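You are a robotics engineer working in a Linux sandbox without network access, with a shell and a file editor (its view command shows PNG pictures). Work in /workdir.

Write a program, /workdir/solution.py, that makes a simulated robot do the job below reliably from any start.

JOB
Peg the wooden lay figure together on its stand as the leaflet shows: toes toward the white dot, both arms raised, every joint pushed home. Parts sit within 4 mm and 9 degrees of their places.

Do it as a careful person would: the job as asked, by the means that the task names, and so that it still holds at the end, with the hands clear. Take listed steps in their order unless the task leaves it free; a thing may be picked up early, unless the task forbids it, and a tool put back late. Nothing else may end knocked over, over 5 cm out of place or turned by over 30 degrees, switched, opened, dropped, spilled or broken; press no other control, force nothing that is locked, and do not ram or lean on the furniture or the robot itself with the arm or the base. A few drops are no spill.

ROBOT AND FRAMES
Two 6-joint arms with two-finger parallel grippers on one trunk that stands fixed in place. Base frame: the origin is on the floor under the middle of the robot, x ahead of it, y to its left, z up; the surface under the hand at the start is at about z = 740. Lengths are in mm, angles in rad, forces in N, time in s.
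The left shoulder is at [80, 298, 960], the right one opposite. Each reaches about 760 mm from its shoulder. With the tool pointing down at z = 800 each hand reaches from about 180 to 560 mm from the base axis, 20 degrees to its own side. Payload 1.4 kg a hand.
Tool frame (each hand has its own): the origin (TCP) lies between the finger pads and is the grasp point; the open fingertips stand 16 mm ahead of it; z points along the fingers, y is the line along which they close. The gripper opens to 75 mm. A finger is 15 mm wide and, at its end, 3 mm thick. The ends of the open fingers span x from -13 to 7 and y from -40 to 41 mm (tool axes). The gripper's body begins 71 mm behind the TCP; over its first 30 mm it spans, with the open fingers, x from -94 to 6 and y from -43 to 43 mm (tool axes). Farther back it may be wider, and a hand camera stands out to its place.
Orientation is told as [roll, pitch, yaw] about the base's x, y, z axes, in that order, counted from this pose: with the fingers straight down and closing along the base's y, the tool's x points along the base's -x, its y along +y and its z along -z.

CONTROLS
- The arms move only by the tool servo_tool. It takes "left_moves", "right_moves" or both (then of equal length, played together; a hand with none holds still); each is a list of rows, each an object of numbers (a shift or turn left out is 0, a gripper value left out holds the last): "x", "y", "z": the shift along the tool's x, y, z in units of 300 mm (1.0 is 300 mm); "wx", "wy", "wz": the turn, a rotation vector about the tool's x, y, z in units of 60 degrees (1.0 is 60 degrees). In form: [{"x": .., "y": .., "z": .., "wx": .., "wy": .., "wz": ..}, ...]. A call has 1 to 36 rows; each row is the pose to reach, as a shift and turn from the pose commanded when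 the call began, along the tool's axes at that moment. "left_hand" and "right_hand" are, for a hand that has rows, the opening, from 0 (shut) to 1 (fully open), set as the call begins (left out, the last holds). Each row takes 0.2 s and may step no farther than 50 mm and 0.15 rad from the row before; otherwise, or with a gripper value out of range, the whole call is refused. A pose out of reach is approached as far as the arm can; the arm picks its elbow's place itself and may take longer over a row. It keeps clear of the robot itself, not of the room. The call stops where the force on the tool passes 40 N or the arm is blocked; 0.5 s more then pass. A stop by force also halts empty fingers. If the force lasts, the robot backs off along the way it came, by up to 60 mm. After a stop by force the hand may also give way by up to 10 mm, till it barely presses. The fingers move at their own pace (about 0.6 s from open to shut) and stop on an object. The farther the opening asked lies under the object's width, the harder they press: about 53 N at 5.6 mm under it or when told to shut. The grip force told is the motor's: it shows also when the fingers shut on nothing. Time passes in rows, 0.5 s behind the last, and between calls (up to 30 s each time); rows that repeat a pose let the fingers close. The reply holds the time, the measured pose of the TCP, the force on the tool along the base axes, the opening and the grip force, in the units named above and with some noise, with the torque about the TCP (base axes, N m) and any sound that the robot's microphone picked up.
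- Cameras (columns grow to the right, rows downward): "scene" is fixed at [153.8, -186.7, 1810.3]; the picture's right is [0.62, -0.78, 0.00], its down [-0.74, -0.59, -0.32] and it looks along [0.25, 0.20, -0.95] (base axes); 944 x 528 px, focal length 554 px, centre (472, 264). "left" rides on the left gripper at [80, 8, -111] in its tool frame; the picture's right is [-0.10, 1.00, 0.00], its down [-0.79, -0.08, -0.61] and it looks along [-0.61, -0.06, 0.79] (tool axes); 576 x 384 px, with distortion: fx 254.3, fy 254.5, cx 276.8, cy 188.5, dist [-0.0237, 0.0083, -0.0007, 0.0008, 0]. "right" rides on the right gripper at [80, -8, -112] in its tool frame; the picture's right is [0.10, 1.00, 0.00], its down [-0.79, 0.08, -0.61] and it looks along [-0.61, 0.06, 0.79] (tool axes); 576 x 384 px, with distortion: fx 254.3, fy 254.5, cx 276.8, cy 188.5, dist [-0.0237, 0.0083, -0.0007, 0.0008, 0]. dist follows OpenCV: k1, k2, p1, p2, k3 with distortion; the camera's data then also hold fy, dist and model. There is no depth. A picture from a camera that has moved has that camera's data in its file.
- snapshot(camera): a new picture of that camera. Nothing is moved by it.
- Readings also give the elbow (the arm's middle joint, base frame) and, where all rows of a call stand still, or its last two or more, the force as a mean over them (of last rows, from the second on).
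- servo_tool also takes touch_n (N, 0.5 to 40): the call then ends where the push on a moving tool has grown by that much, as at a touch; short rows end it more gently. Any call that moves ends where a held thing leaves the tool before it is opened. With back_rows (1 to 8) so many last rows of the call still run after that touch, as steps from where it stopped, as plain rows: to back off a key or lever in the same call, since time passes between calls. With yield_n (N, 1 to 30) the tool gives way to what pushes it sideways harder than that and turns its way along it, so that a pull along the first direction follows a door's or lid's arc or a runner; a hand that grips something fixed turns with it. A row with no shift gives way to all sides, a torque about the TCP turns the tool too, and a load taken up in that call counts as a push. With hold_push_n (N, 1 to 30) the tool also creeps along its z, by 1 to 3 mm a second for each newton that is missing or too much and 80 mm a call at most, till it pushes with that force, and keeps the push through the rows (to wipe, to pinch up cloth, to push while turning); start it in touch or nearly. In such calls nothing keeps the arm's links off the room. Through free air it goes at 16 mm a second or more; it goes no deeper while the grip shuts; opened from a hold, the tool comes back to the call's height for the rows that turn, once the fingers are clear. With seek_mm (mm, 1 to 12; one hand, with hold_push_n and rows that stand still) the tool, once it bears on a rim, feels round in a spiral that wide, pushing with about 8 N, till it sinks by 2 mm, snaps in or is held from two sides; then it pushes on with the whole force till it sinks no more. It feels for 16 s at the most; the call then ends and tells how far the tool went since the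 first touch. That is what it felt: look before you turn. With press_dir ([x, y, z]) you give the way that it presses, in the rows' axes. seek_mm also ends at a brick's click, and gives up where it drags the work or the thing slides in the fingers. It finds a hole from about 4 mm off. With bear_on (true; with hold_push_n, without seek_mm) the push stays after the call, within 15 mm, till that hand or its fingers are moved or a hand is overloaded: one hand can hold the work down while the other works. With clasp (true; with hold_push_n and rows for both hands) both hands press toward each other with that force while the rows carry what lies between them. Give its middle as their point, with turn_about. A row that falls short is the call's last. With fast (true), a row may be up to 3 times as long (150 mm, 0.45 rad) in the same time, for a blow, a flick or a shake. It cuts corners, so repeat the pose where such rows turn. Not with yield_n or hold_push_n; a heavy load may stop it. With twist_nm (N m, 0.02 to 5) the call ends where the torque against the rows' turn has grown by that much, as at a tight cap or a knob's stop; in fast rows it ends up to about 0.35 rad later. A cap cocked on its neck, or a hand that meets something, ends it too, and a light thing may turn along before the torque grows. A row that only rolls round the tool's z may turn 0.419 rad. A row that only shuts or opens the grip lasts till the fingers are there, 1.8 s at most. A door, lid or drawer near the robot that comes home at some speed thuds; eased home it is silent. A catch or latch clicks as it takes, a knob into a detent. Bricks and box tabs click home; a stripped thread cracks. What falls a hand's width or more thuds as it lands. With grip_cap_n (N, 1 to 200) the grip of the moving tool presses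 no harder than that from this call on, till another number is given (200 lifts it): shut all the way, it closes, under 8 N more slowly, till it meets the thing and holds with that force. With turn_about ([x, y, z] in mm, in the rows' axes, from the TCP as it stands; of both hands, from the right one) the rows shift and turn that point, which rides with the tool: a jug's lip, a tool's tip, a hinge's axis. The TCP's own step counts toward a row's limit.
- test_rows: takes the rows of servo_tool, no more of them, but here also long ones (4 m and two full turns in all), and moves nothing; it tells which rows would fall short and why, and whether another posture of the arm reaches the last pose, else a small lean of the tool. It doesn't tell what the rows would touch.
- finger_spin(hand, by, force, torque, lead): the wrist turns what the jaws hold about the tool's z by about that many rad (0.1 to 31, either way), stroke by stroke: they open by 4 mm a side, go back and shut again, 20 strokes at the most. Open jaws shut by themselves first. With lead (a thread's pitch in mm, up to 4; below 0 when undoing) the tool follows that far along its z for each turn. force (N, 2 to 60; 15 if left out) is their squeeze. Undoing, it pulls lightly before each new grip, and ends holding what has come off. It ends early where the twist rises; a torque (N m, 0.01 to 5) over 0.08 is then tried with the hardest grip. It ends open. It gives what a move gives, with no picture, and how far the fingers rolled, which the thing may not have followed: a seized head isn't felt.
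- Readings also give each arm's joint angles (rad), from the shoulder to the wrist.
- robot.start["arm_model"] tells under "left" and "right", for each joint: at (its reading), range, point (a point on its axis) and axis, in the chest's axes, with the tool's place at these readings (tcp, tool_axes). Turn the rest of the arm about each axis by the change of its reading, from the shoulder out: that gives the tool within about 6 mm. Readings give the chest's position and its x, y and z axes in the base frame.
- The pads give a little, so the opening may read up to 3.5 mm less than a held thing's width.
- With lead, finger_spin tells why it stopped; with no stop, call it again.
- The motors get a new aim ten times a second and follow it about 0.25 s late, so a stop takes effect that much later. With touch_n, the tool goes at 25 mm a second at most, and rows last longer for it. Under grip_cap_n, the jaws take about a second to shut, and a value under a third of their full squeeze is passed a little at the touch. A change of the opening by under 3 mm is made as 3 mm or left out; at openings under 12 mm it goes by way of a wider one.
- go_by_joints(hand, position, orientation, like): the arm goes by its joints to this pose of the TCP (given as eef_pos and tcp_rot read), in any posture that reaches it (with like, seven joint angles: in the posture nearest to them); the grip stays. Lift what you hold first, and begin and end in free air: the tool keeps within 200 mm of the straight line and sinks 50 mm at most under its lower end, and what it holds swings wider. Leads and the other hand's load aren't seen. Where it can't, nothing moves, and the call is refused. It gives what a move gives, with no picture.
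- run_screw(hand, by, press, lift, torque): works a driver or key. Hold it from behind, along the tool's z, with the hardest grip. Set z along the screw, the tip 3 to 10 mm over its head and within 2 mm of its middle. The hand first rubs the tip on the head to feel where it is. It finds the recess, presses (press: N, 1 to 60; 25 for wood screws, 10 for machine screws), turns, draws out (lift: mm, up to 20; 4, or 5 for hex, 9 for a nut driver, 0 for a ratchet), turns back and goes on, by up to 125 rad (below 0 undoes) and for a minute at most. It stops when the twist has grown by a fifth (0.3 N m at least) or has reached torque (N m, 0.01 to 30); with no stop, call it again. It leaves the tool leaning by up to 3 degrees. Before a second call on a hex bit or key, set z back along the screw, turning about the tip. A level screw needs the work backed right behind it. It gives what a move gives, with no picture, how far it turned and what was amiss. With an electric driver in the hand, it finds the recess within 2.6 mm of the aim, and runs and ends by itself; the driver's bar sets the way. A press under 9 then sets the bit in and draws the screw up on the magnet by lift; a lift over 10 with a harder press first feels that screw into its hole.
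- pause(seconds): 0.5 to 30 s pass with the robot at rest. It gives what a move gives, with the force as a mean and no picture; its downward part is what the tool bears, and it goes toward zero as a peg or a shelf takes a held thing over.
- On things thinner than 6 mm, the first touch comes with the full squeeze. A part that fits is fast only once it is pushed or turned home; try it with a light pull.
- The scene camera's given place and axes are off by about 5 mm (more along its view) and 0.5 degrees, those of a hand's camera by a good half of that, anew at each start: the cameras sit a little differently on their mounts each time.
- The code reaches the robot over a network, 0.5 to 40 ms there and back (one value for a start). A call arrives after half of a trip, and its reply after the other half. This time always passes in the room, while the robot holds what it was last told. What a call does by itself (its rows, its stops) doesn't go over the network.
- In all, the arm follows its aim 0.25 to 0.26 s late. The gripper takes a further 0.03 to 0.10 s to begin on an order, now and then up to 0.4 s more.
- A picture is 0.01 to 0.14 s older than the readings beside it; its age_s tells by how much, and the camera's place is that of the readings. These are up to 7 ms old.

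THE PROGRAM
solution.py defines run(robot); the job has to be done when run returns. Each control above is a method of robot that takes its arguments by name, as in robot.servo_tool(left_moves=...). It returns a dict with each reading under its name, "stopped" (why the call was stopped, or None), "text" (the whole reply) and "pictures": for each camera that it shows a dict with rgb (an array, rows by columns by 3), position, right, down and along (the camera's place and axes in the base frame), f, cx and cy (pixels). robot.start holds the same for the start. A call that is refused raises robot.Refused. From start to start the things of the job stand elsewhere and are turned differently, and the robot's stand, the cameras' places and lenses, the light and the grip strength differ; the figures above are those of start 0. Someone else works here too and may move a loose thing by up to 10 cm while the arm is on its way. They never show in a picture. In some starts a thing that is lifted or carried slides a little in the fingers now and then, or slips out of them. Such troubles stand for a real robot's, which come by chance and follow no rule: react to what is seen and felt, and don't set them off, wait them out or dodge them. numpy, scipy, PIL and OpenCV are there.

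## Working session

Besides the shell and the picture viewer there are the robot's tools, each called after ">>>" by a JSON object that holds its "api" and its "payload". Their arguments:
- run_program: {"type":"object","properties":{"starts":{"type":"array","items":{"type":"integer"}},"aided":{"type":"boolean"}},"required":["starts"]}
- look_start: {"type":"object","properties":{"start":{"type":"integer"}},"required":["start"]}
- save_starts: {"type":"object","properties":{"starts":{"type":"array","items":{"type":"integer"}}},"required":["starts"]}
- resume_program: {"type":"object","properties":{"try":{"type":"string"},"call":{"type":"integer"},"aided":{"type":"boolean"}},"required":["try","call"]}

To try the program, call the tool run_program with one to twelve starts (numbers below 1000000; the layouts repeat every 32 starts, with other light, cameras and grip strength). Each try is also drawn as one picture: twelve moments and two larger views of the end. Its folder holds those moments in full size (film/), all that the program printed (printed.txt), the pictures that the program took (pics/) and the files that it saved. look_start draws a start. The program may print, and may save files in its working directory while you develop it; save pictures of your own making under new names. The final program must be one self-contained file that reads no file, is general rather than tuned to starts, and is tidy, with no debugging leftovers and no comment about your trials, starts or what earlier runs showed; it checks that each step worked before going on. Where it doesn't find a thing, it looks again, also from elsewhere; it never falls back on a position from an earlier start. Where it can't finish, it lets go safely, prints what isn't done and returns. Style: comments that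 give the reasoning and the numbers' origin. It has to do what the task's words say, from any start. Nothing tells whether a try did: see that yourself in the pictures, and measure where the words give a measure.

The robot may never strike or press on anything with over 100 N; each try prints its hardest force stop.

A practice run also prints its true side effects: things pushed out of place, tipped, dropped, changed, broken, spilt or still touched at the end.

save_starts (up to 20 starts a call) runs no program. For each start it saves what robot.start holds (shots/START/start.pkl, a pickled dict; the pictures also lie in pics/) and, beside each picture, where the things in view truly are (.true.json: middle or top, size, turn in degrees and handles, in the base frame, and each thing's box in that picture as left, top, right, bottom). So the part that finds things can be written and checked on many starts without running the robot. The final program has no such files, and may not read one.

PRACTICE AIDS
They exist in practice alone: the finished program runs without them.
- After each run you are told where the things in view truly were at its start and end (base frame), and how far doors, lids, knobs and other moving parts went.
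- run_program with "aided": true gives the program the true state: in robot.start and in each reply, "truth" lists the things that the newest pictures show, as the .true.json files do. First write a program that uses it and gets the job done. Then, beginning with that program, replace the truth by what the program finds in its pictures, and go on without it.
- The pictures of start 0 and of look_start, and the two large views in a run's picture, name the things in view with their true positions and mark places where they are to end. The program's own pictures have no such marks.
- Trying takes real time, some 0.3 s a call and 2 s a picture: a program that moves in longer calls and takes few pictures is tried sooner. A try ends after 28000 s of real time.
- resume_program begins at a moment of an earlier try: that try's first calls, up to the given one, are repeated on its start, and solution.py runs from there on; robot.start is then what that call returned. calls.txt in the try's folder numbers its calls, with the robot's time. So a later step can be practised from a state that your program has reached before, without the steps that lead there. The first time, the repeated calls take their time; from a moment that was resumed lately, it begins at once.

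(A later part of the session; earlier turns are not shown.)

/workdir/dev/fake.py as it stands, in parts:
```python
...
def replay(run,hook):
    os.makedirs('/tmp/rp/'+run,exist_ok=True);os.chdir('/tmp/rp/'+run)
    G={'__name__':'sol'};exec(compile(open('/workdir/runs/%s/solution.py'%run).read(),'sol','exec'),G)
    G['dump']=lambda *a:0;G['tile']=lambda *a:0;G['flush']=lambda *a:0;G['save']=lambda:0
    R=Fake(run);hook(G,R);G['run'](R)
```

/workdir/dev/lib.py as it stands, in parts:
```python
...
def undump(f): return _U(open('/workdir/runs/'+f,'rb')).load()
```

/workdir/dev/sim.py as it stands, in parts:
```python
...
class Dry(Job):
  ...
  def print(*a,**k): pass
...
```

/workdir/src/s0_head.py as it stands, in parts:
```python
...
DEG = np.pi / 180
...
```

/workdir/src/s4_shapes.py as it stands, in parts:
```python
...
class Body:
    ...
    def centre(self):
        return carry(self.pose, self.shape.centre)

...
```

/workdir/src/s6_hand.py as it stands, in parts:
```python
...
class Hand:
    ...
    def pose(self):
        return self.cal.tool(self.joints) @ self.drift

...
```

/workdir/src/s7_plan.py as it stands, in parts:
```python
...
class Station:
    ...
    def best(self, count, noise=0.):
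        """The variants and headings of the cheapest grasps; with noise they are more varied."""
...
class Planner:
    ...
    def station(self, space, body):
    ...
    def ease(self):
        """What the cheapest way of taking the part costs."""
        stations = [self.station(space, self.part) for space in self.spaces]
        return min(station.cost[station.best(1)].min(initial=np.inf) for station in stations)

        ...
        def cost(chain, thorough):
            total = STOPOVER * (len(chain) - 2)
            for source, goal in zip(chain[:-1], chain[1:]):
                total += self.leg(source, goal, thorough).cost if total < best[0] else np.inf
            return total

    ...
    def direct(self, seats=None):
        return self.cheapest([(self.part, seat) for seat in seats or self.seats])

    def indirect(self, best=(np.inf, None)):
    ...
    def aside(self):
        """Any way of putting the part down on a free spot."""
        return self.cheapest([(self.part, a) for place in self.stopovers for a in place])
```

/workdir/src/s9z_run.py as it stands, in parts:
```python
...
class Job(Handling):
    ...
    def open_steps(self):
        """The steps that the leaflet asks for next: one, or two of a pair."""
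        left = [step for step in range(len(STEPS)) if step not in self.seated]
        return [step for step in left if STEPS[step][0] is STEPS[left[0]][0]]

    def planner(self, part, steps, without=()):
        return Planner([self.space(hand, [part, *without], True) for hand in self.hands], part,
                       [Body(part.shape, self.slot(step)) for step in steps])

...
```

```bash
cd /workdir; python3 dev/sum.py -q 031_start9 031_start11 031_start14 | cut -c1-230 | grep -v "^AUDIT"; grep -h -E "FORCED|^STOCK 4" -A1 runs/031_start{3,12}/out.txt | grep -E "FORCED|STOCK" | cut -c1-110
```

```text
== 031_start9
STOCK 23 views; wanted 17 lost [] found 17 pelv(-233 -211 t17 s0.89) call 53 t 87
87 footL p52 w6
TROUBLE the fingers closed to 0.0 mm on the foot, not to 6 call 96 t 151 [-111 -137 85] [-207 -420 250]
STOCK 4 views; wanted ['foot'] lost [] found 1 foot(-76 -216 t1 s0.92) call 113 t 193
251 thighL p52 w26 =24.5 [0.5 -0.1 1.1 0.7 0.4 -0.1] 0.85 S5: 0.7,0.9,18 -0.8,0.6,16 -0.4,0.3,8 -0.3,0.6,0 -0.2,0.4,-0 0.3,0.2,-0 | 0.2,0.1,0.2
FORCED DROP [-50 -56 198]
TROUBLE forced call 331 t 489 [-212 360 253] [-51 -56 198]
STOCK 4 views; wanted ['waist ball'] lost [] found 0 call 348 t 524
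STOCK 18 views; wanted ['waist ball'] lost [] found 0 call 386 t 574
STOCK 18 views; wanted 10 lost [] found 9 call 424 t 625
TROUBLE not to be found: waist ball call 424 t 625 [-211 362 252] [-131 -251 150]
STOCK 18 views; wanted ['waist ball'] lost [] found 0 call 462 t 675
STOCK 18 views; wanted 10 lost [] found 9 call 500 t 725
TROUBLE not to be found: waist ball call 500 t 725 [-211 360 250] [-129 -252 150]
STOCK 18 views; wanted ['waist ball'] lost [] found 0 call 538 t 775
STOCK 18 views; wanted 10 lost [] found 9 neck(144 234 t2 s0.79) call 576 t 826
TROUBLE not to be found: waist ball call 576 t 826 [-211 362 253] [-129 -251 148]
END 7 call 577 t 833 cpu 110 MB 492
== 031_start11
STOCK 23 views; wanted 17 lost [] found 17 head(55 -367 t1 s0.79) call 51 t 81
217 thighR p60 w26 =24.1 [0.4 0 0.5 0.3 -0.7 -0.2] 0.95 S4: -1.8,-0.7,19 0.6,-0.7,17 0.3,-0.3,5 -0.2,0.3,1 -0.2,-0.0,0 -0.1,0.0,0 -0.2,0.0,0 | 0.3,0.1,-0.0
285 waistL p60 w6 =4.8 [-0.4 -4.1 0.9 -1.1 0.8 -13.2] 0.71 S7: 1.7,-1.6,17 -0.0,0.9,20 -0.9,-0.3,17 0.3,-0.0,10 0.2,-0.1,14 0.1,-0.1,10 0.1,-1.8,15 2nd -0.4,-1.4,16 0.5,-1.1,17 -0.3,-0.5,19 -1.1,2.2,12 0.9,-0.8,16 -1.1,0.8,20 0.4,
TROUBLE the waist ball does not find its peg call 379 t 470 [0 10 259] [-50 -31 242]
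FORCED DROP [-60 30 243]
TROUBLE forced call 408 t 518 [-308 412 253] [-61 29 243]
STOCK 4 views; wanted ['waist ball'] lost [] found 0 call 424 t 550
STOCK 18 views; wanted ['waist ball'] lost [] found 0 call 462 t 599
STOCK 18 views; wanted 10 lost [] found 9 tors(141 318 t2 s0.77) call 500 t 652
TROUBLE not to be found: waist ball call 500 t 652 [-306 413 259] [-130 -228 150]
STOCK 18 views; wanted ['waist ball'] lost [] found 0 call 538 t 703
STOCK 18 views; wanted 10 lost [] found 9 call 583 t 774
TROUBLE not to be found: waist ball call 583 t 774 [5 123 129] [-308 -372 257]
STOCK 18 views; wanted ['waist ball'] lost [] found 0 call 620 t 821
STOCK 18 views; wanted 10 lost [] found 9 call 658 t 875
TROUBLE not to be found: waist ball call 658 t 875 [-304 412 259] [-132 -227 150]
END 7 call 659 t 885 cpu 119 MB 395
== 031_start14
STOCK 23 views; wanted 17 lost [] found 17 hand(122 311 t2 s0.77) thig(139 223 t88 s0.77) call 51 t 80
82 footL p60 w6 =4.6 [-1.5 -0.1 0.6 -0.1 0.7 -3.5] 0.82 S1: -2.3,-1.1,14 2nd -2.6,-0.9,13 -1.5,-1.0,14 -1.6,-1.6,14 -1.9,-1.3,14 -2.3,-0.7,14 -2.4,-0.5,13 2nd -1.2,-0.3,12 -1.1,-0.9,13 -0.7,0.2,7 0.2,-1.1,3 -0.2,-0.4,0 | -0.1,-0.2
135 shinL p60 w21 =20.0 [-1.2 0.3 0 -2.2 0.9 0.4] 0.57 S3: 1.5,-1.3,17 -1.5,0.5,16 -1.4,-1.0,14 -1.2,-1.0,15 -0.5,0.0,8 -0.5,0.3,0 | -0.2,0.2,-0.0
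FORCED DROP [-13 -36 148]
TROUBLE forced call 184 t 249 [-302 410 250] [-14 -36 148]
STOCK 4 views; wanted ['shin'] lost [] found 1 shin(-49 -117 t84 s0.95) call 208 t 302
FORCED DROP [-7 -61 161]
TROUBLE forced call 250 t 366 [-60 50 81] [-7 -60 161]
STOCK 4 views; wanted ['thigh'] lost [] found 1 thig(-8 -115 t86 s0.91) call 275 t 420
275 thighR p82 w26 =24.4 [7 -0.9 4.3 -1.5 -2.3 -0.8] 0.65 S4: -1.2,-2.0,15 0.9,-0.0,16 0.5,0.1,6 0.4,0.0,1 0.3,0.3,1 0.3,0.1,1 0.3,0.2,1 | 0.1,-0.1,0.6
FORCED DROP [25 113 283]
TROUBLE forced call 450 t 641 [25 113 285] [-5 -96 234]
STOCK 4 views; wanted ['torso'] lost ['forearm'] found 2 tors(69 186 t84 s0.78) fore(265 103 t94 s0.65) call 483 t 698
483 torsoL p-45 w70
TROUBLE the torso has left the left hand call 492 t 714 [63 189 40] [-295 -371 249]
STOCK 4 views; wanted ['torso'] lost [] found 1 tors(53 192 t85 s0.77) call 524 t 784
524 torsoL p-45 w70
TROUBLE the fingers closed to 74.8 mm on the torso, not to 70 call 534 t 807 [38 209 81] [-295 -371 249]
STOCK 4 views; wanted ['torso'] lost ['forearm'] found 0 call 561 t 864
STOCK 3 views; wanted ['torso', 'forearm'] lost [] found 1 fore(261 103 t92 s0.59) call 573 t 878
STOCK 18 views; wanted ['torso'] lost [] found 0 call 610 t 924
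STOCK 18 views; wanted 9 lost [] found 7 arm(-29 175 t1 s0.78) fore(261 105 t97 s0.74) call 694 t 1110
TROUBLE not to be found: torso, hand call 694 t 1110 [-302 409 250] [29 -235 144]
STOCK 18 views; wanted ['torso', 'hand'] lost [] found 2 hand(124 311 t1 s0.78) tors(70 76 t85 s0.83) call 739 t 1185
739 torsoL p110 w6
TROUBLE the left arm does not reach call 744 t 1201 [96 91 40] [-295 -371 249]
STOCK 4 views; wanted ['torso'] lost ['forearm'] found 2 tors(69 76 t86 s0.78) fore(259 105 t95 s0.73) call 781 t 1284
TROUBLE no grasp gets the torso to its place call 781 t 1284 [84 98 146] [46 -162 144]
STOCK 4 views; wanted ['torso'] lost ['forearm'] found 2 tors(69 76 t85 s0.90) fore(260 105 t93 s0.64) call 825 t 1392
TROUBLE no grasp gets the torso to its place call 825 t 1392 [109 188 149] [43 -187 123]
END 8 call 827 t 1407 cpu 213 MB 395
FORCED DROP [ 31.  45. 304.]
STOCK 4 views; wanted ['torso'] lost [] found 1 tors(39 38 t1 s0.90) call 358 t 457
FORCED DROP [116. 118. 182.]
STOCK 4 views; wanted ['arm'] lost [] found 1 arm(145 97 t1 s0.78) call 527 t 662
STOCK 4 views; wanted ['arm'] lost [] found 1 arm(-177 0 t2 s0.96) call 551 t 713
FORCED DROP [ -6. 156. 153.]
STOCK 4 views; wanted ['forearm'] lost [] found 1 fore(-28 182 t93 s0.96) call 619 t 826
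FORCED DROP [-125.  307.  167.]
STOCK 4 views; wanted ['hand'] lost [] found 1 hand(-147 316 t98 s0.90) call 761 t 1012
FORCED DROP [-198. -153.   80.]
STOCK 4 views; wanted ['foot'] lost [] found 1 foot(-207 -165 t0 s0.90) call 118 t 188
FORCED DROP [ -2. -76. 124.]
STOCK 4 views; wanted ['shin'] lost [] found 1 shin(-8 -100 t85 s0.93) call 183 t 302
FORCED DROP [-35. 180. 108.]
STOCK 4 views; wanted ['thigh'] lost [] found 1 thig(-90 154 t86 s0.97) call 293 t 490
FORCED DROP [-34. -63. 224.]
STOCK 4 views; wanted ['waist ball'] lost [] found 1 wais(-120 -190 t112 s0.92) call 445 t 699
FORCED DROP [-47. 146. 184.]
STOCK 4 views; wanted ['torso'] lost ['neck'] found 2 tors(20 144 t85 s0.91) neck(46 162 t1 s0.84) call 597 t 
FORCED DROP [ -1.  94. 298.]
STOCK 4 views; wanted ['neck'] lost [] found 1 neck(-12 104 t94 s0.92) call 665 t 1049
FORCED DROP [ 64. 155. 201.]
STOCK 4 views; wanted ['arm'] lost [] found 1 arm(57 172 t1 s0.95) call 857 t 1306
STOCK 4 views; wanted ['arm'] lost [] found 1 arm(-111 -305 t0 s0.89) call 899 t 1371
```

```bash
cd /workdir; python3 dev/sum.py 031_start7 | cut -c1-130 | head -40; grep -h -A1 "^STOCK" runs/031_start{9,11}/out.txt | grep truth | cut -c1-200
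```

```text
== 031_start7
STOCK 22 views; wanted 17 lost [] found 17 foot(3 173 t0 s0.79) shin(67 -104 t0 s0.75) call 43 t 50
43 footR p52 w6 =4.6 [2.8 -0.7 -1.8 -1 0.7 2.4] 0.20 put down 
FORCED DROP [-54 165 134]
TROUBLE forced call 55 t 90 [-239 416 244] [-54 165 133]
STOCK 4 views; wanted ['foot'] lost [] found 1 foot(-23 180 t95 s0.96) call 73 t 131
73 footR p0 w18 =17.6 [-0.1 -0.4 -0.2 -0.3 0.2 0.5] 0.89 put down 
89 footR p60 w6 =4.6 [0.4 0 0.4 -0.4 -0.1 -0.4] 0.92 S0: 0.8,-0.6,15 0.1,-0.3,8 0.1,-0.0,6 0.4,-0.1,0 | 0.5,0.1,-1.9
119 thighL p45 w26 =24.4 [-0.4 -0.7 1.7 1 0.4 -0] 0.88 put down 
135 torsoL p38 w40 =38.4 [2.1 -0.2 1.6 0 0.4 -0.2] 0.85 put down 
FORCED DROP [-129 -68 106]
TROUBLE forced call 147 t 278 [-129 -69 107] [-254 -374 253]
AUDIT call 155 t 297 unseated [] loose 15
STOCK 4 views; wanted ['torso'] lost [] found 1 tors(-128 -72 t1 s0.91) call 165 t 320
165 neckL p0 w16 =15.0 [0.3 -0.5 1 0.6 -0.2 0] 0.85 put down 
180 neckL p0 w16 =15.4 [0.2 -0.8 0 -0.2 -0.7 -0] 0.85 put down 
FORCED DROP [-116 128 55]
TROUBLE forced call 192 t 386 [-116 127 55] [-92 -187 140]
AUDIT call 200 t 407 unseated [] loose 15
STOCK 4 views; wanted ['neck'] lost [] found 1 neck(-114 128 t1 s0.92) call 209 t 425
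209 neckL p0 w16 =15.2 [-0.5 0.9 -0.1 1.2 0.7 -0.1] 0.81 put down 
226 neckL p0 w16 =15.2 [0.9 -0.4 1.1 1 0.1 0] 0.79 put down 
241 neckL p0 w16 =15.4 [-0.7 1.2 0.6 -0 0.2 0] 0.86 put down 
256 neckL p0 w16 =15.4 [0.6 -0.4 -0.2 -0 -0 0.4] 0.80 put down 
272 neckL p0 w16 =14.8 [0 0.5 -0.2 0.8 0.7 -0.1] 0.85 put down 
287 neckL p0 w16 =15.2 [-0.3 0.8 -1.8 0.8 0.8 -0] 0.82 put down 
303 neckL p0 w16 =14.8 [0.3 0.1 -0.5 1.1 -0.1 0.1] 0.82 put down 
318 neckL p0 w16 =15.2 [0.8 0.8 -1.1 0.9 -0.5 0.1] 0.74 put down 
334 neckL p0 w16 =14.8 [0.7 0.7 0.6 0.8 -0.4 -0.2] 0.80 put down 
349 neckL p0 w16 =15.2 [0.1 -0.5 -0 0.2 -0.8 0.1] 0.71 put down 
364 neckL p0 w16 =15.6 [0.7 -0.1 -0.8 0.1 -0.8 0.1] 0.86 put down 
379 neckL p0 w16 =15.2 [0.4 -0.3 0.2 0.1 -0.5 0.1] 0.82 put down 
394 neckL p0 w16 =15.2 [0.8 -0.4 0.3 -0.2 -0.6 -0.1] 0.84 put down 
409 neckL p0 w16 =15.6 [-1.1 0.5 1.2 -0.9 -0.1 0.3] 0.79 put down 
424 neckL p0 w16 =15.2 [-0.1 -0.5 0.4 -1.1 -0.2 0.2] 0.84 put down 
439 neckL p0 w16 =15.2 [-0.1 -0.9 -0.2 -0.1 0.2 0.2] 0.86 put down 
454 neckL p0 w16 =15.6 [-0.6 0 1.1 -0.3 1.1 0.1] 0.82 put down 
469 neckL p0 w16 =15.6 [0.1 0.5 -0.6 0.1 0.2 0] 0.83 put down 
484 neckL p0 w16 =15.4 [0.7 -0.4 0.6 1.1 0.3 -0] 0.84 put down 
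499 neckL p0 w16 =15.6 [0.3 -0.5 0.6 0.2 -0.5 0.3] 0.81 put down 
   truth foot(-77 -216 16 y25 t0) foot(-14 -19 36 y-91 t0)
   truth wais(-577 -180 -688 y18 t70)
   truth wais(-577 -180 -688 y18 t70)
   truth wais(-577 -180 -688 y18 t70)
   truth wais(-577 -180 -688 y18 t70)
   truth wais(-374 26 -693 y74 t124)
   truth wais(-374 26 -693 y74 t124)
   truth wais(-374 26 -693 y74 t124)
   truth wais(-374 26 -693 y74 t124)
```

```bash
cd /workdir; awk '/^PICK waist/{f=1} f{print} /TROUBLE/{if(f)exit}' runs/031_start11/out.txt | cut -c1-160 | head -30; awk '/^PICK waist/{f=1} f{print} /SEAT 7/{c++; if(c>1)exit}' runs/031_start12/out.txt | grep -v "^     e" | cut -c1-150 | head -44; python3 - <<'E'
import cv2,numpy as np,glob
a=cv2.imread(sorted(glob.glob('/workdir/runs/031_start11/p029*.jpg'))[0]);b=cv2.imread('/workdir/runs/031_start11/s0379_07.jpg');c=cv2.imread('/workdir/runs/031_start9/p0096.jpg')
cv2.imwrite('/workdir/v/a.png',np.vstack([a,b[:440],c]))
E
```

```text
PICK waist ball left [-196.  -66.   16.] pitch 60 w 6/26 cost 7.6 call 285 t 378
   sight [ 2.2 -1.   0.5 -1.5  0.2  0.4] drift [ 0.2 -0.2 -0.   0.   0.   0. ] 0.72 76
   sight [-0.2 -0.1 -0.4  0.8 -1.1  0.5] drift [ 0.1 -0.2 -0.   0.   0.   0. ] 0.82 68
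   truth wais(-196 -66 17 y-135 t0)
   hold change [ -1.6  -4.6   1.4  -1.3   1.  -13.5] 0.71
   truth wais(-196 -66 52 y-138 t0)
   width 4.8 hold [ -0.4  -4.1   0.9  -1.1   0.8 -13.2] 0.71
   SEAT 7 call 295 t 392
     e [-5.4  0.3 28.7  0.8  0.9  0.1] 0.93 par [-0.3  0.1 -0.1  0.1 -0.1 -0.3] 0.91 F [ 0. -1.  2.] tell [33, 28]  true-est [ 0. -0. -1.]
     e [ 1.7 -1.6 16.7 -0.3 -0.2  0.6] 0.92 par [-0.1  0.   0.1  0.2  0.1  0. ] 0.87 F [ 5. -2.  1.] tell [35, 30]  true-est [ 0. -1. -1.]
     e [-0.   0.9 19.6  0.8 -0.2  0.5] 0.93 par [-0.   0.1 -0.   0.2 -0.1  0.5] 0.88 F [ 3. -1.  0.] tell [36, 28]  true-est [ 0. -1. -1.]
     e [-0.9 -0.3 17.1 -0.2 -0.2  0.2] 0.91 par [-0.1 -0.  -0.  -0.  -0.  -0.1] 0.89 F [ 4. -2.  2.] tell [36, 28]  true-est [ 1. -0. -1.]
     e [ 0.3 -0.  10.2  0.6 -0.9  0.1] 0.95 par [-0.  -0.2  0.  -0.3  0.1 -0.7] 0.86 F [ 4. -2.  3.] tell [33, 26]  true-est [ 1. -0. -1.]
     e [ 0.2 -0.1 14.3  0.1  0.  -0. ] 0.92 par [-0.3 -0.1 -0.  -0.1 -0.   0.1] 0.88 F [ 6. -2.  1.] tell [35, 28]  true-est [ 0. -0. -0.]
     e [ 0.1 -0.1 10.3  0.6 -0.6 -0.3] 0.94 par [ 0.1  0.1 -0.   0.1 -0.1 -0.3] 0.85 F [ 5. -2.  4.] tell [34, 26]  true-est [ 1. -1. -1.]
     e [ 0.1 -1.8 15.3  0.1  0.   0.2] 0.92 par [-0.1  0.  -0.   0.1  0.1  0.3] 0.90 F [ 0. -1. -0.] tell [35, 29]  true-est [ 0. -0. -1.]
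     e [-0.4 -1.4 16.   0.   0.8 -0.7] 0.93 par [-0.3  0.   0.  -0.3 -0.1 -0.3] 0.91 F [ 0. -1. -0.] tell [37, 29] 2nd true-est [ 1. -1. -0.]
     e [ 0.5 -1.1 16.6  0.1 -0.1 -0. ] 0.88 par [-0.4 -0.  -0.   0.1  0.   0. ] 0.88 F [ 6. -2.  1.] tell [37, 30]  true-est [-0. -0. -1.]
     e [-0.3 -0.5 19.1  0.1 -0.6 -0.2] 0.85 par [-0.1  0.1  0.   0.   0.1 -0.1] 0.91 F [-2.  1. -1.] tell [36, 28]  true-est [ 1. -1. -0.]
     e [-1.1  2.2 12.1  0.9 -0.4  0.1] 0.91 par [ 0.  -0.1  0.1 -0.7 -0.2 -0.3] 0.85 F [ 4. -1.  3.] tell [35, 26]  true-est [ 1. -0. -0.]
     e [ 0.9 -0.8 15.8  0.4  0.1 -0.1] 0.87 par [ 0.   0.   0.   0.  -0.1 -0.1] 0.89 F [ 6. -2.  0.] tell [36, 30]  true-est [-1. -0. -0.]
     e [-1.1  0.8 19.7  0.3 -0.5 -0. ] 0.84 par [-0.2 -0.   0.  -0.1 -0.  -0. ] 0.90 F [ 3. -2.  1.] tell [37, 28]  true-est [-0. -1. -1.]
     e [ 0.4 -0.  17.9  0.5  0.2 -0.2] 0.85 par [-0.1 -0.   0.   0.  -0.1  0. ] 0.91 F [ 4. -1.  1.] tell [36, 28]  true-est [ 0. -1. -1.]
     e [ 1.2  0.1  9.8  0.8 -0.8 -0.9] 0.94 par [ 0.1 -0.1  0.1 -0.2 -0.1 -0.2] 0.84 F [ 5. -2.  2.] tell [34, 26]  true-est [ 1. -0. -1.]
     e [ 0.4 -0.2 16.4  0.1  0.1 -0. ] 0.84 par [-0.1 -0.1 -0.  -0.   0.1  0. ] 0.91 F [ 0. -1. -0.] tell [36, 29]  true-est [ 0. -1. -1.]
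     e [-1.6 -0.3 16.  -0.  -0.2  1. ] 0.95 par [0.7 0.  0.1 0.  0.5 0.2] 0.90 F [ 0. -1. -0.] tell [36, 29] 2nd true-est [ 0. -1. -1.]
     e [-1.1 -0.2 17.2  0.1 -0.2  0.2] 0.96 par [ 0.3  0.  -0.   0.  -0.4  0.2] 0.87 F [ 5. -2.  1.] tell [36, 29]  true-est [ 1. -1. -1.]
     e [ 0.1  0.1 10.   0.2 -1.5 -0.5] 0.95 par [ 0.3 -0.  -0.1 -0.2  0.2 -0.2] 0.82 F [ 4. -0.  6.] tell [34, 26]  true-est [ 1. -0. -1.]
     e [ 1.5 -2.  14.5 -0.5 -0.1  0.8] 0.96 par [-0.2  0.2 -0.   0.2 -0.1  0.4] 0.86 F [-1.  1. -1.] tell [36, 28]  true-est [ 2. -0. -1.]
     e [-0.8  0.  15.  -0.   0.2  0.3] 0.93 par [ 0.1  0.  -0.1 -0.1 -0.   0.2] 0.89 F [ 4. -2.  0.] tell [35, 28]  true-est [ 2. -1. -1.]
PICK waist ball left [-108. -217.   16.] pitch 52 w 6/26 cost 7.6 call 407 t 622
   sight [-0.3 -0.1  0.1 -0.6  1.  -1.4] drift [-0.3 -0.3  0.2  0.  -0.   0.1] 0.93 66
   sight [-1.7 -0.2 -0.2  0.3  0.1 -2.3] drift [-0.3 -0.1  0.1  0.  -0.   0.1] 0.90 67
   truth wais(-108 -217 17 y-1 t0)
   hold change [-1.4 -0.3  0.6  1.2  0.7 -1.1] 0.71
   truth wais(-110 -217 48 y-2 t0)
   width 4.8 hold [-0.   0.2  0.2  1.4  0.6 -0.8] 0.71
   SEAT 7 call 416 t 638
FORCED DROP [-34. -63. 224.]
   truth foot(-14 19 36 y-90 t0) foot(-14 -19 36 y-90 t0) shin(0 -19 78 y57 t0) shin(0 19 78 y-107 t0) thig(1 19 142 y65 t0) thig(0 -19 142 y-152 t0) 
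TROUBLE forced call 420 t 645 [-35. -62. 224.] [-244. -467.  250.]
AUDIT call 427 t 659 unseated [] loose 9 0:[ 0.3 -0.8 -1.2 -0.4  0.6 -0.1] s0.00 1:[-0.4  0.5 -1.  -0.7  0.1  0.4] s0.00
   truth foot(-14 19 36 y-90 t0) foot(-14 -19 36 y-90 t0) shin(0 -19 78 y57 t0) shin(0 19 78 y-107 t0) thig(1 19 142 y65 t0) thig(0 -19 142 y-152 t0) 
STOCK 4 views; wanted ['waist ball'] lost [] found 1 wais(-120 -190 t112 s0.92) call 445 t 699
   truth wais(-120 -191 14 y-77 t107)
PICK waist ball left [-120. -190.   13.] pitch 150 w 31/51 cost 12.1 call 445 t 699
   sight [-0.2 -0.2  0.1 -0.7  0.8 -0.1] drift [-1.1  0.7  0.4 -0.1 -0.  -0.1] 0.76 58
   sight [-0.5  0.7  0.7 -3.4  0.1 -0.8] drift [-1.   0.7  0.4 -0.1 -0.  -0.1] 0.91 65
   truth wais(-120 -191 14 y-77 t107)
   hold change [-0.7  0.7  0.4 -0.5  0.5 -1. ] 0.89
   truth wais(-121 -187 43 y-77 t107)
   width 28.8 hold [-1.7  0.2  0.2 -0.5  0.4 -1. ] 0.89
   hand over; pitch 90 call 455 t 715
     o [-89.1   7.6 -18.2  80.5   6.1 -19.7] 0.91
     o [-0.1  0.   0.2  0.  -0.7 -0. ] 0.91
   sight [-0.6  0.6 -0.5  1.8  0.7  0.1] drift [-0.3  0.3 -0.1 -0.  -0.   0. ] 0.86 38
   truth wais(-112 -201 140 y-166 t86)
TROUBLE the fingers closed to 6.4 mm on the waist ball, not to 6 call 469 t 732 [-115. -187.  144.] [-155. -233.  182.]
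   hold change [-0.  -0.   0.5  0.1  0.2 -0.1] 0.89
   truth wais(-113 -201 140 y-165 t86)
   hand over; pitch 82 call 470 t 732
     o [ 0.3  0.2  1.5 -9.8 -6.2  1.7] 0.93
     o [-0.1 -0.  -0.   0.5  0.3 -0.1] 0.90
   sight [-0.5  0.6 -0.3 -0.5  1.5 -0.8] drift [-1.9 -0.1 -1.3 -0.1 -0.1 -0. ] 0.79 43
   truth wais(-109 -199 139 y-144 t92)
TROUBLE the fingers closed to 6.4 mm on the waist ball, not to 6 call 484 t 749 [-113. -187.  145.] [-136. -248.  178.]
   hold change [-0.2 -0.2  0.4 -1.3  0.9 -1.2] 0.91
   truth wais(-109 -199 140 y-145 t91)
   hand over; pitch 60 call 485 t 749
     o [ -0.4  -1.   -0.1   5.1 -20.1  19.1] 0.82
     o [-0.4  0.1 -0.4 -0.5 -0.5 -0.2] 0.76
   sight [ 0.3  0.5  0.   1.6 -0.6 -3.3] drift [-0.5  0.1 -0.9 -0.3 -0.2 -0.1] 0.72 49
   truth wais(-108 -198 147 y-157 t71)
   hold change [-0.1 -0.   0.2 -0.5  0.7  0.7] 0.89
```

View /workdir/v/a.png

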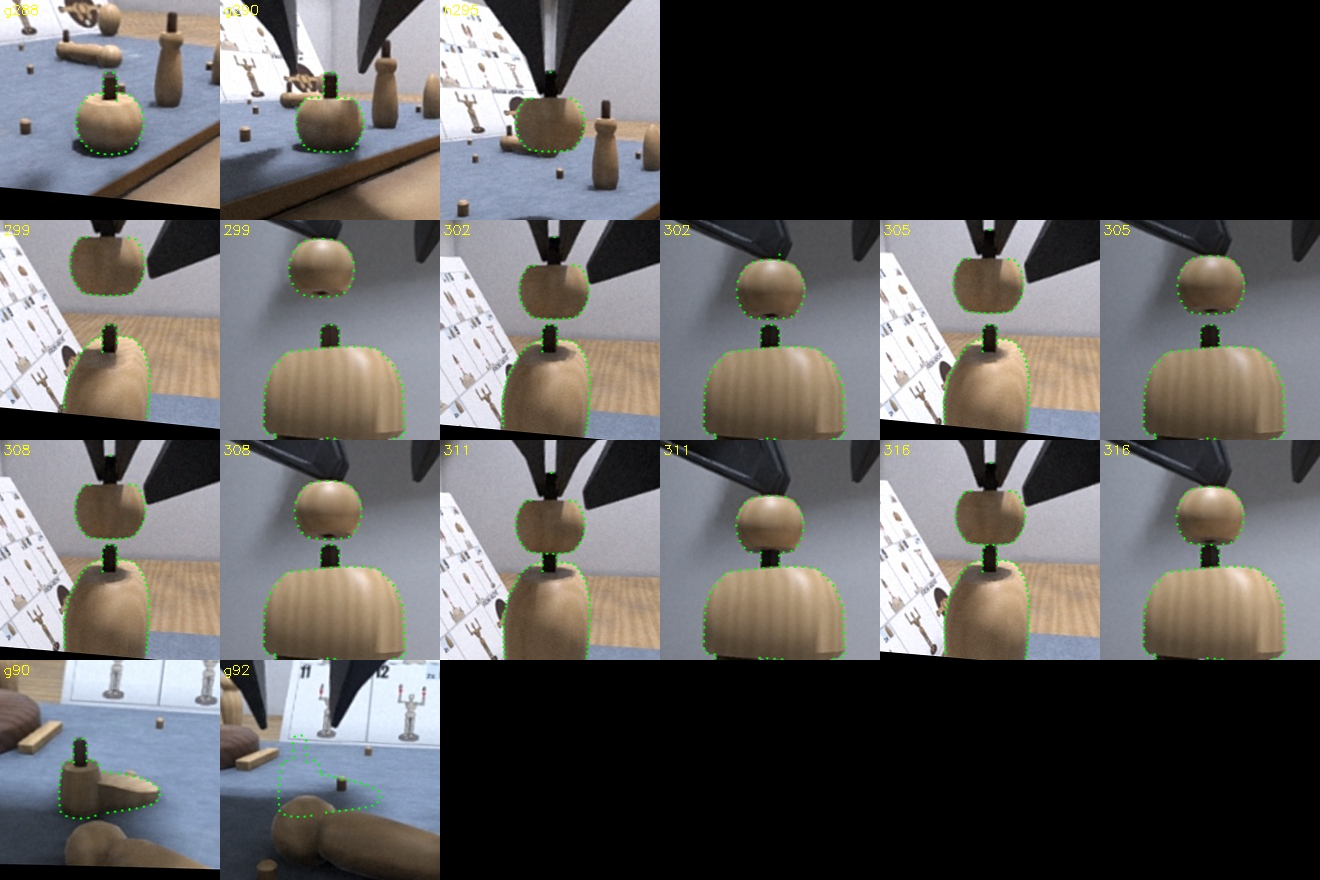

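```bash
cd /workdir/dev; cat > t14.py <<'E'
exec(open('/workdir/dev/replay.py').read())
s=undump(sys.argv[1]);name=sys.argv[2]
for part in [p for p in s.loose if p.shape.name==name]:
    print(part.centre,part.tilt/DEG,part.pose.round(2))
    t=time.time();P=s.planner(part,s.open_steps());print('ease',P.ease(),len(P.choice.widths))
    for sp in P.spaces:
        st=P.station(sp,part);k,a=st.best(8)
        for i,j in zip(k,a):
            G=P.choice.tools[i,j];T=part.pose@G;print('  ',sp.hand.name,'%.1f'%st.cost[i,j],'w',P.choice.widths[i],'pitch %.0f'%np.degrees(np.arctan2(-G[2,0],-G[2,2])),'tcp',G[:3,3].round(),'z',T[:3,2].round(2),'y',T[:3,1].round(2))
    print('direct',P.direct()[0]);c,ch=P.indirect();print('indirect',c,ch and [(b.centre.round(),round(b.tilt/DEG)) for b in ch]);print('aside',P.aside()[0],time.time()-t)
    print('spots',[p[0].centre.round() for p in P.stopovers])
E
python3 t14.py 031_start7/call0119.pkl foot; ls ../runs/031_start7/call1*.pkl | tail -1;  python3 t14.py $(cd ../runs; ls 031_start7/call1*.pkl | tail -1) foot; python3 t14.py 031_start14/call0744.pkl torso; ls ../runs/031_start14/call07*
```

```text
[-23.76 180.32   9.24] 94.62822534403251 [[  0.01  -0.95   0.32 -42.3 ]
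 [ -0.08  -0.32  -0.94 191.43]
 [  1.    -0.02  -0.08  10.26]
 [  0.     0.     0.     1.  ]]
ease 8.53093536075835 202
   left 8.5 w 6.0 pitch 83 tcp [12. -0. 33.] z [-0.05  0.21 -0.98] y [0.95 0.32 0.02]
   left 8.7 w 6.0 pitch 80 tcp [13. -0. 33.] z [-0.08  0.23 -0.97] y [0.93 0.37 0.01]
   left 8.8 w 6.0 pitch 79 tcp [12. -0. 34.] z [-0.09  0.25 -0.97] y [ 0.94  0.34 -0.  ]
   left 9.0 w 6.0 pitch 95 tcp [13. -2. 30.] z [-0.14 -0.05 -0.99] y [ 0.92  0.36 -0.15]
   left 9.0 w 6.0 pitch 80 tcp [12. -1. 33.] z [-0.11  0.23 -0.97] y [ 0.93  0.35 -0.02]
   left 9.1 w 6.0 pitch 79 tcp [12. -0. 33.] z [-0.11  0.25 -0.96] y [ 0.95  0.3  -0.03]
   left 9.2 w 6.0 pitch 81 tcp [13. -0. 34.] z [-0.07  0.22 -0.97] y [0.9  0.43 0.04]
   left 9.3 w 6.0 pitch 98 tcp [13. -3. 29.] z [-0.17 -0.12 -0.98] y [ 0.92  0.33 -0.2 ]
direct inf
indirect inf None
aside 15.424632063996192 13.62155032157898
spots [array([-180., -105.,   16.]), array([-105., -150.,   16.]), array([-180., -180.,   16.]), array([ -30., -180.,   16.]), array([ 30., 255.,  16.]), array([-180.,  180.,   16.]), array([ -45., -285.,   16.])]
../runs/031_start7/call1511.pkl
[-23.76 180.32   9.24] 94.62822534403251 [[  0.01  -0.95   0.32 -42.3 ]
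 [ -0.08  -0.32  -0.94 191.43]
 [  1.    -0.02  -0.08  10.26]
 [  0.     0.     0.     1.  ]]
ease 6.17004295911495 202
   left 6.2 w 6.0 pitch 98 tcp [12. -0. 29.] z [ 0.04 -0.04 -1.  ] y [0.95 0.32 0.02]
   left 6.3 w 6.0 pitch 90 tcp [12. -0. 31.] z [-0.01  0.08 -1.  ] y [0.95 0.32 0.02]
   left 6.9 w 6.0 pitch 105 tcp [12. -0. 28.] z [ 0.08 -0.16 -0.98] y [0.95 0.32 0.02]
   left 7.0 w 6.0 pitch 96 tcp [13.  0. 28.] z [ 0.03 -0.02 -1.  ] y [0.93 0.36 0.03]
   left 7.1 w 6.0 pitch 83 tcp [12. -0. 33.] z [-0.05  0.21 -0.98] y [0.95 0.32 0.02]
   left 7.2 w 6.0 pitch 89 tcp [13. -0. 31.] z [-0.04  0.08 -1.  ] y [ 0.96  0.29 -0.02]
   left 7.2 w 6.0 pitch 93 tcp [14. -0. 31.] z [-0.02  0.02 -1.  ] y [ 0.92  0.39 -0.01]
   left 7.3 w 6.0 pitch 98 tcp [12. -0. 29.] z [ 0.03 -0.06 -1.  ] y [0.94 0.34 0.01]
direct inf
indirect inf None
aside 12.024131033274738 15.125930070877075
spots [array([-45., 180.,  16.]), array([ 15., 225.,  16.]), array([-75., 255.,  16.]), array([-90., 120.,  16.]), array([-180.,  255.,   16.]), array([ -45., -285.,   16.]), array([-105., -165.,   16.])]
../runs/031_start14/call0739.pkl
../runs/031_start14/call0745.pkl
../runs/031_start14/call0781.pklTraceback (most recent call last):
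  File "/workdir/dev/t14.py", line 2, in <module>
    s=undump(sys.argv[1]);name=sys.argv[2]
  File "<string>", line 47, in undump
FileNotFoundError: [Errno 2] No such file or directory: '/workdir/runs/031_start14/call0744.pkl'
```

```bash
cd /workdir; ls; ls runs | tail -20; wc -l src/*; cat dev/cfg.py
```

```text
__pycache__
dev
lay.py
pics
runs
shots
solution.py
src
start0
v
022_start2
023_start2
024_start2
025_start2
026_start2
027_start2
028_start2
029_start2
030_start0
030_start1
030_start10
030_start4
030_start5
030_start6
031_start11
031_start12
031_start14
031_start3
031_start7
031_start9
    40 src/s0_head.py
   164 src/s1_geom.py
    95 src/s2_view.py
   240 src/s3_calib.py
   183 src/s4_shapes.py
   134 src/s5_fit.py
   266 src/s5s_search.py
   403 src/s6_hand.py
   315 src/s7_plan.py
   272 src/s8_bench.py
   328 src/s9_job.py
   184 src/s9z_run.py
  2624 total
def DROP(s,part):
    d=s.__dict__.setdefault('dropped',[])
    if part.shape.name in d or RNG.random()>(.2 if len(s.seated)<7 else .45): return False
    d.append(part.shape.name);return True
```

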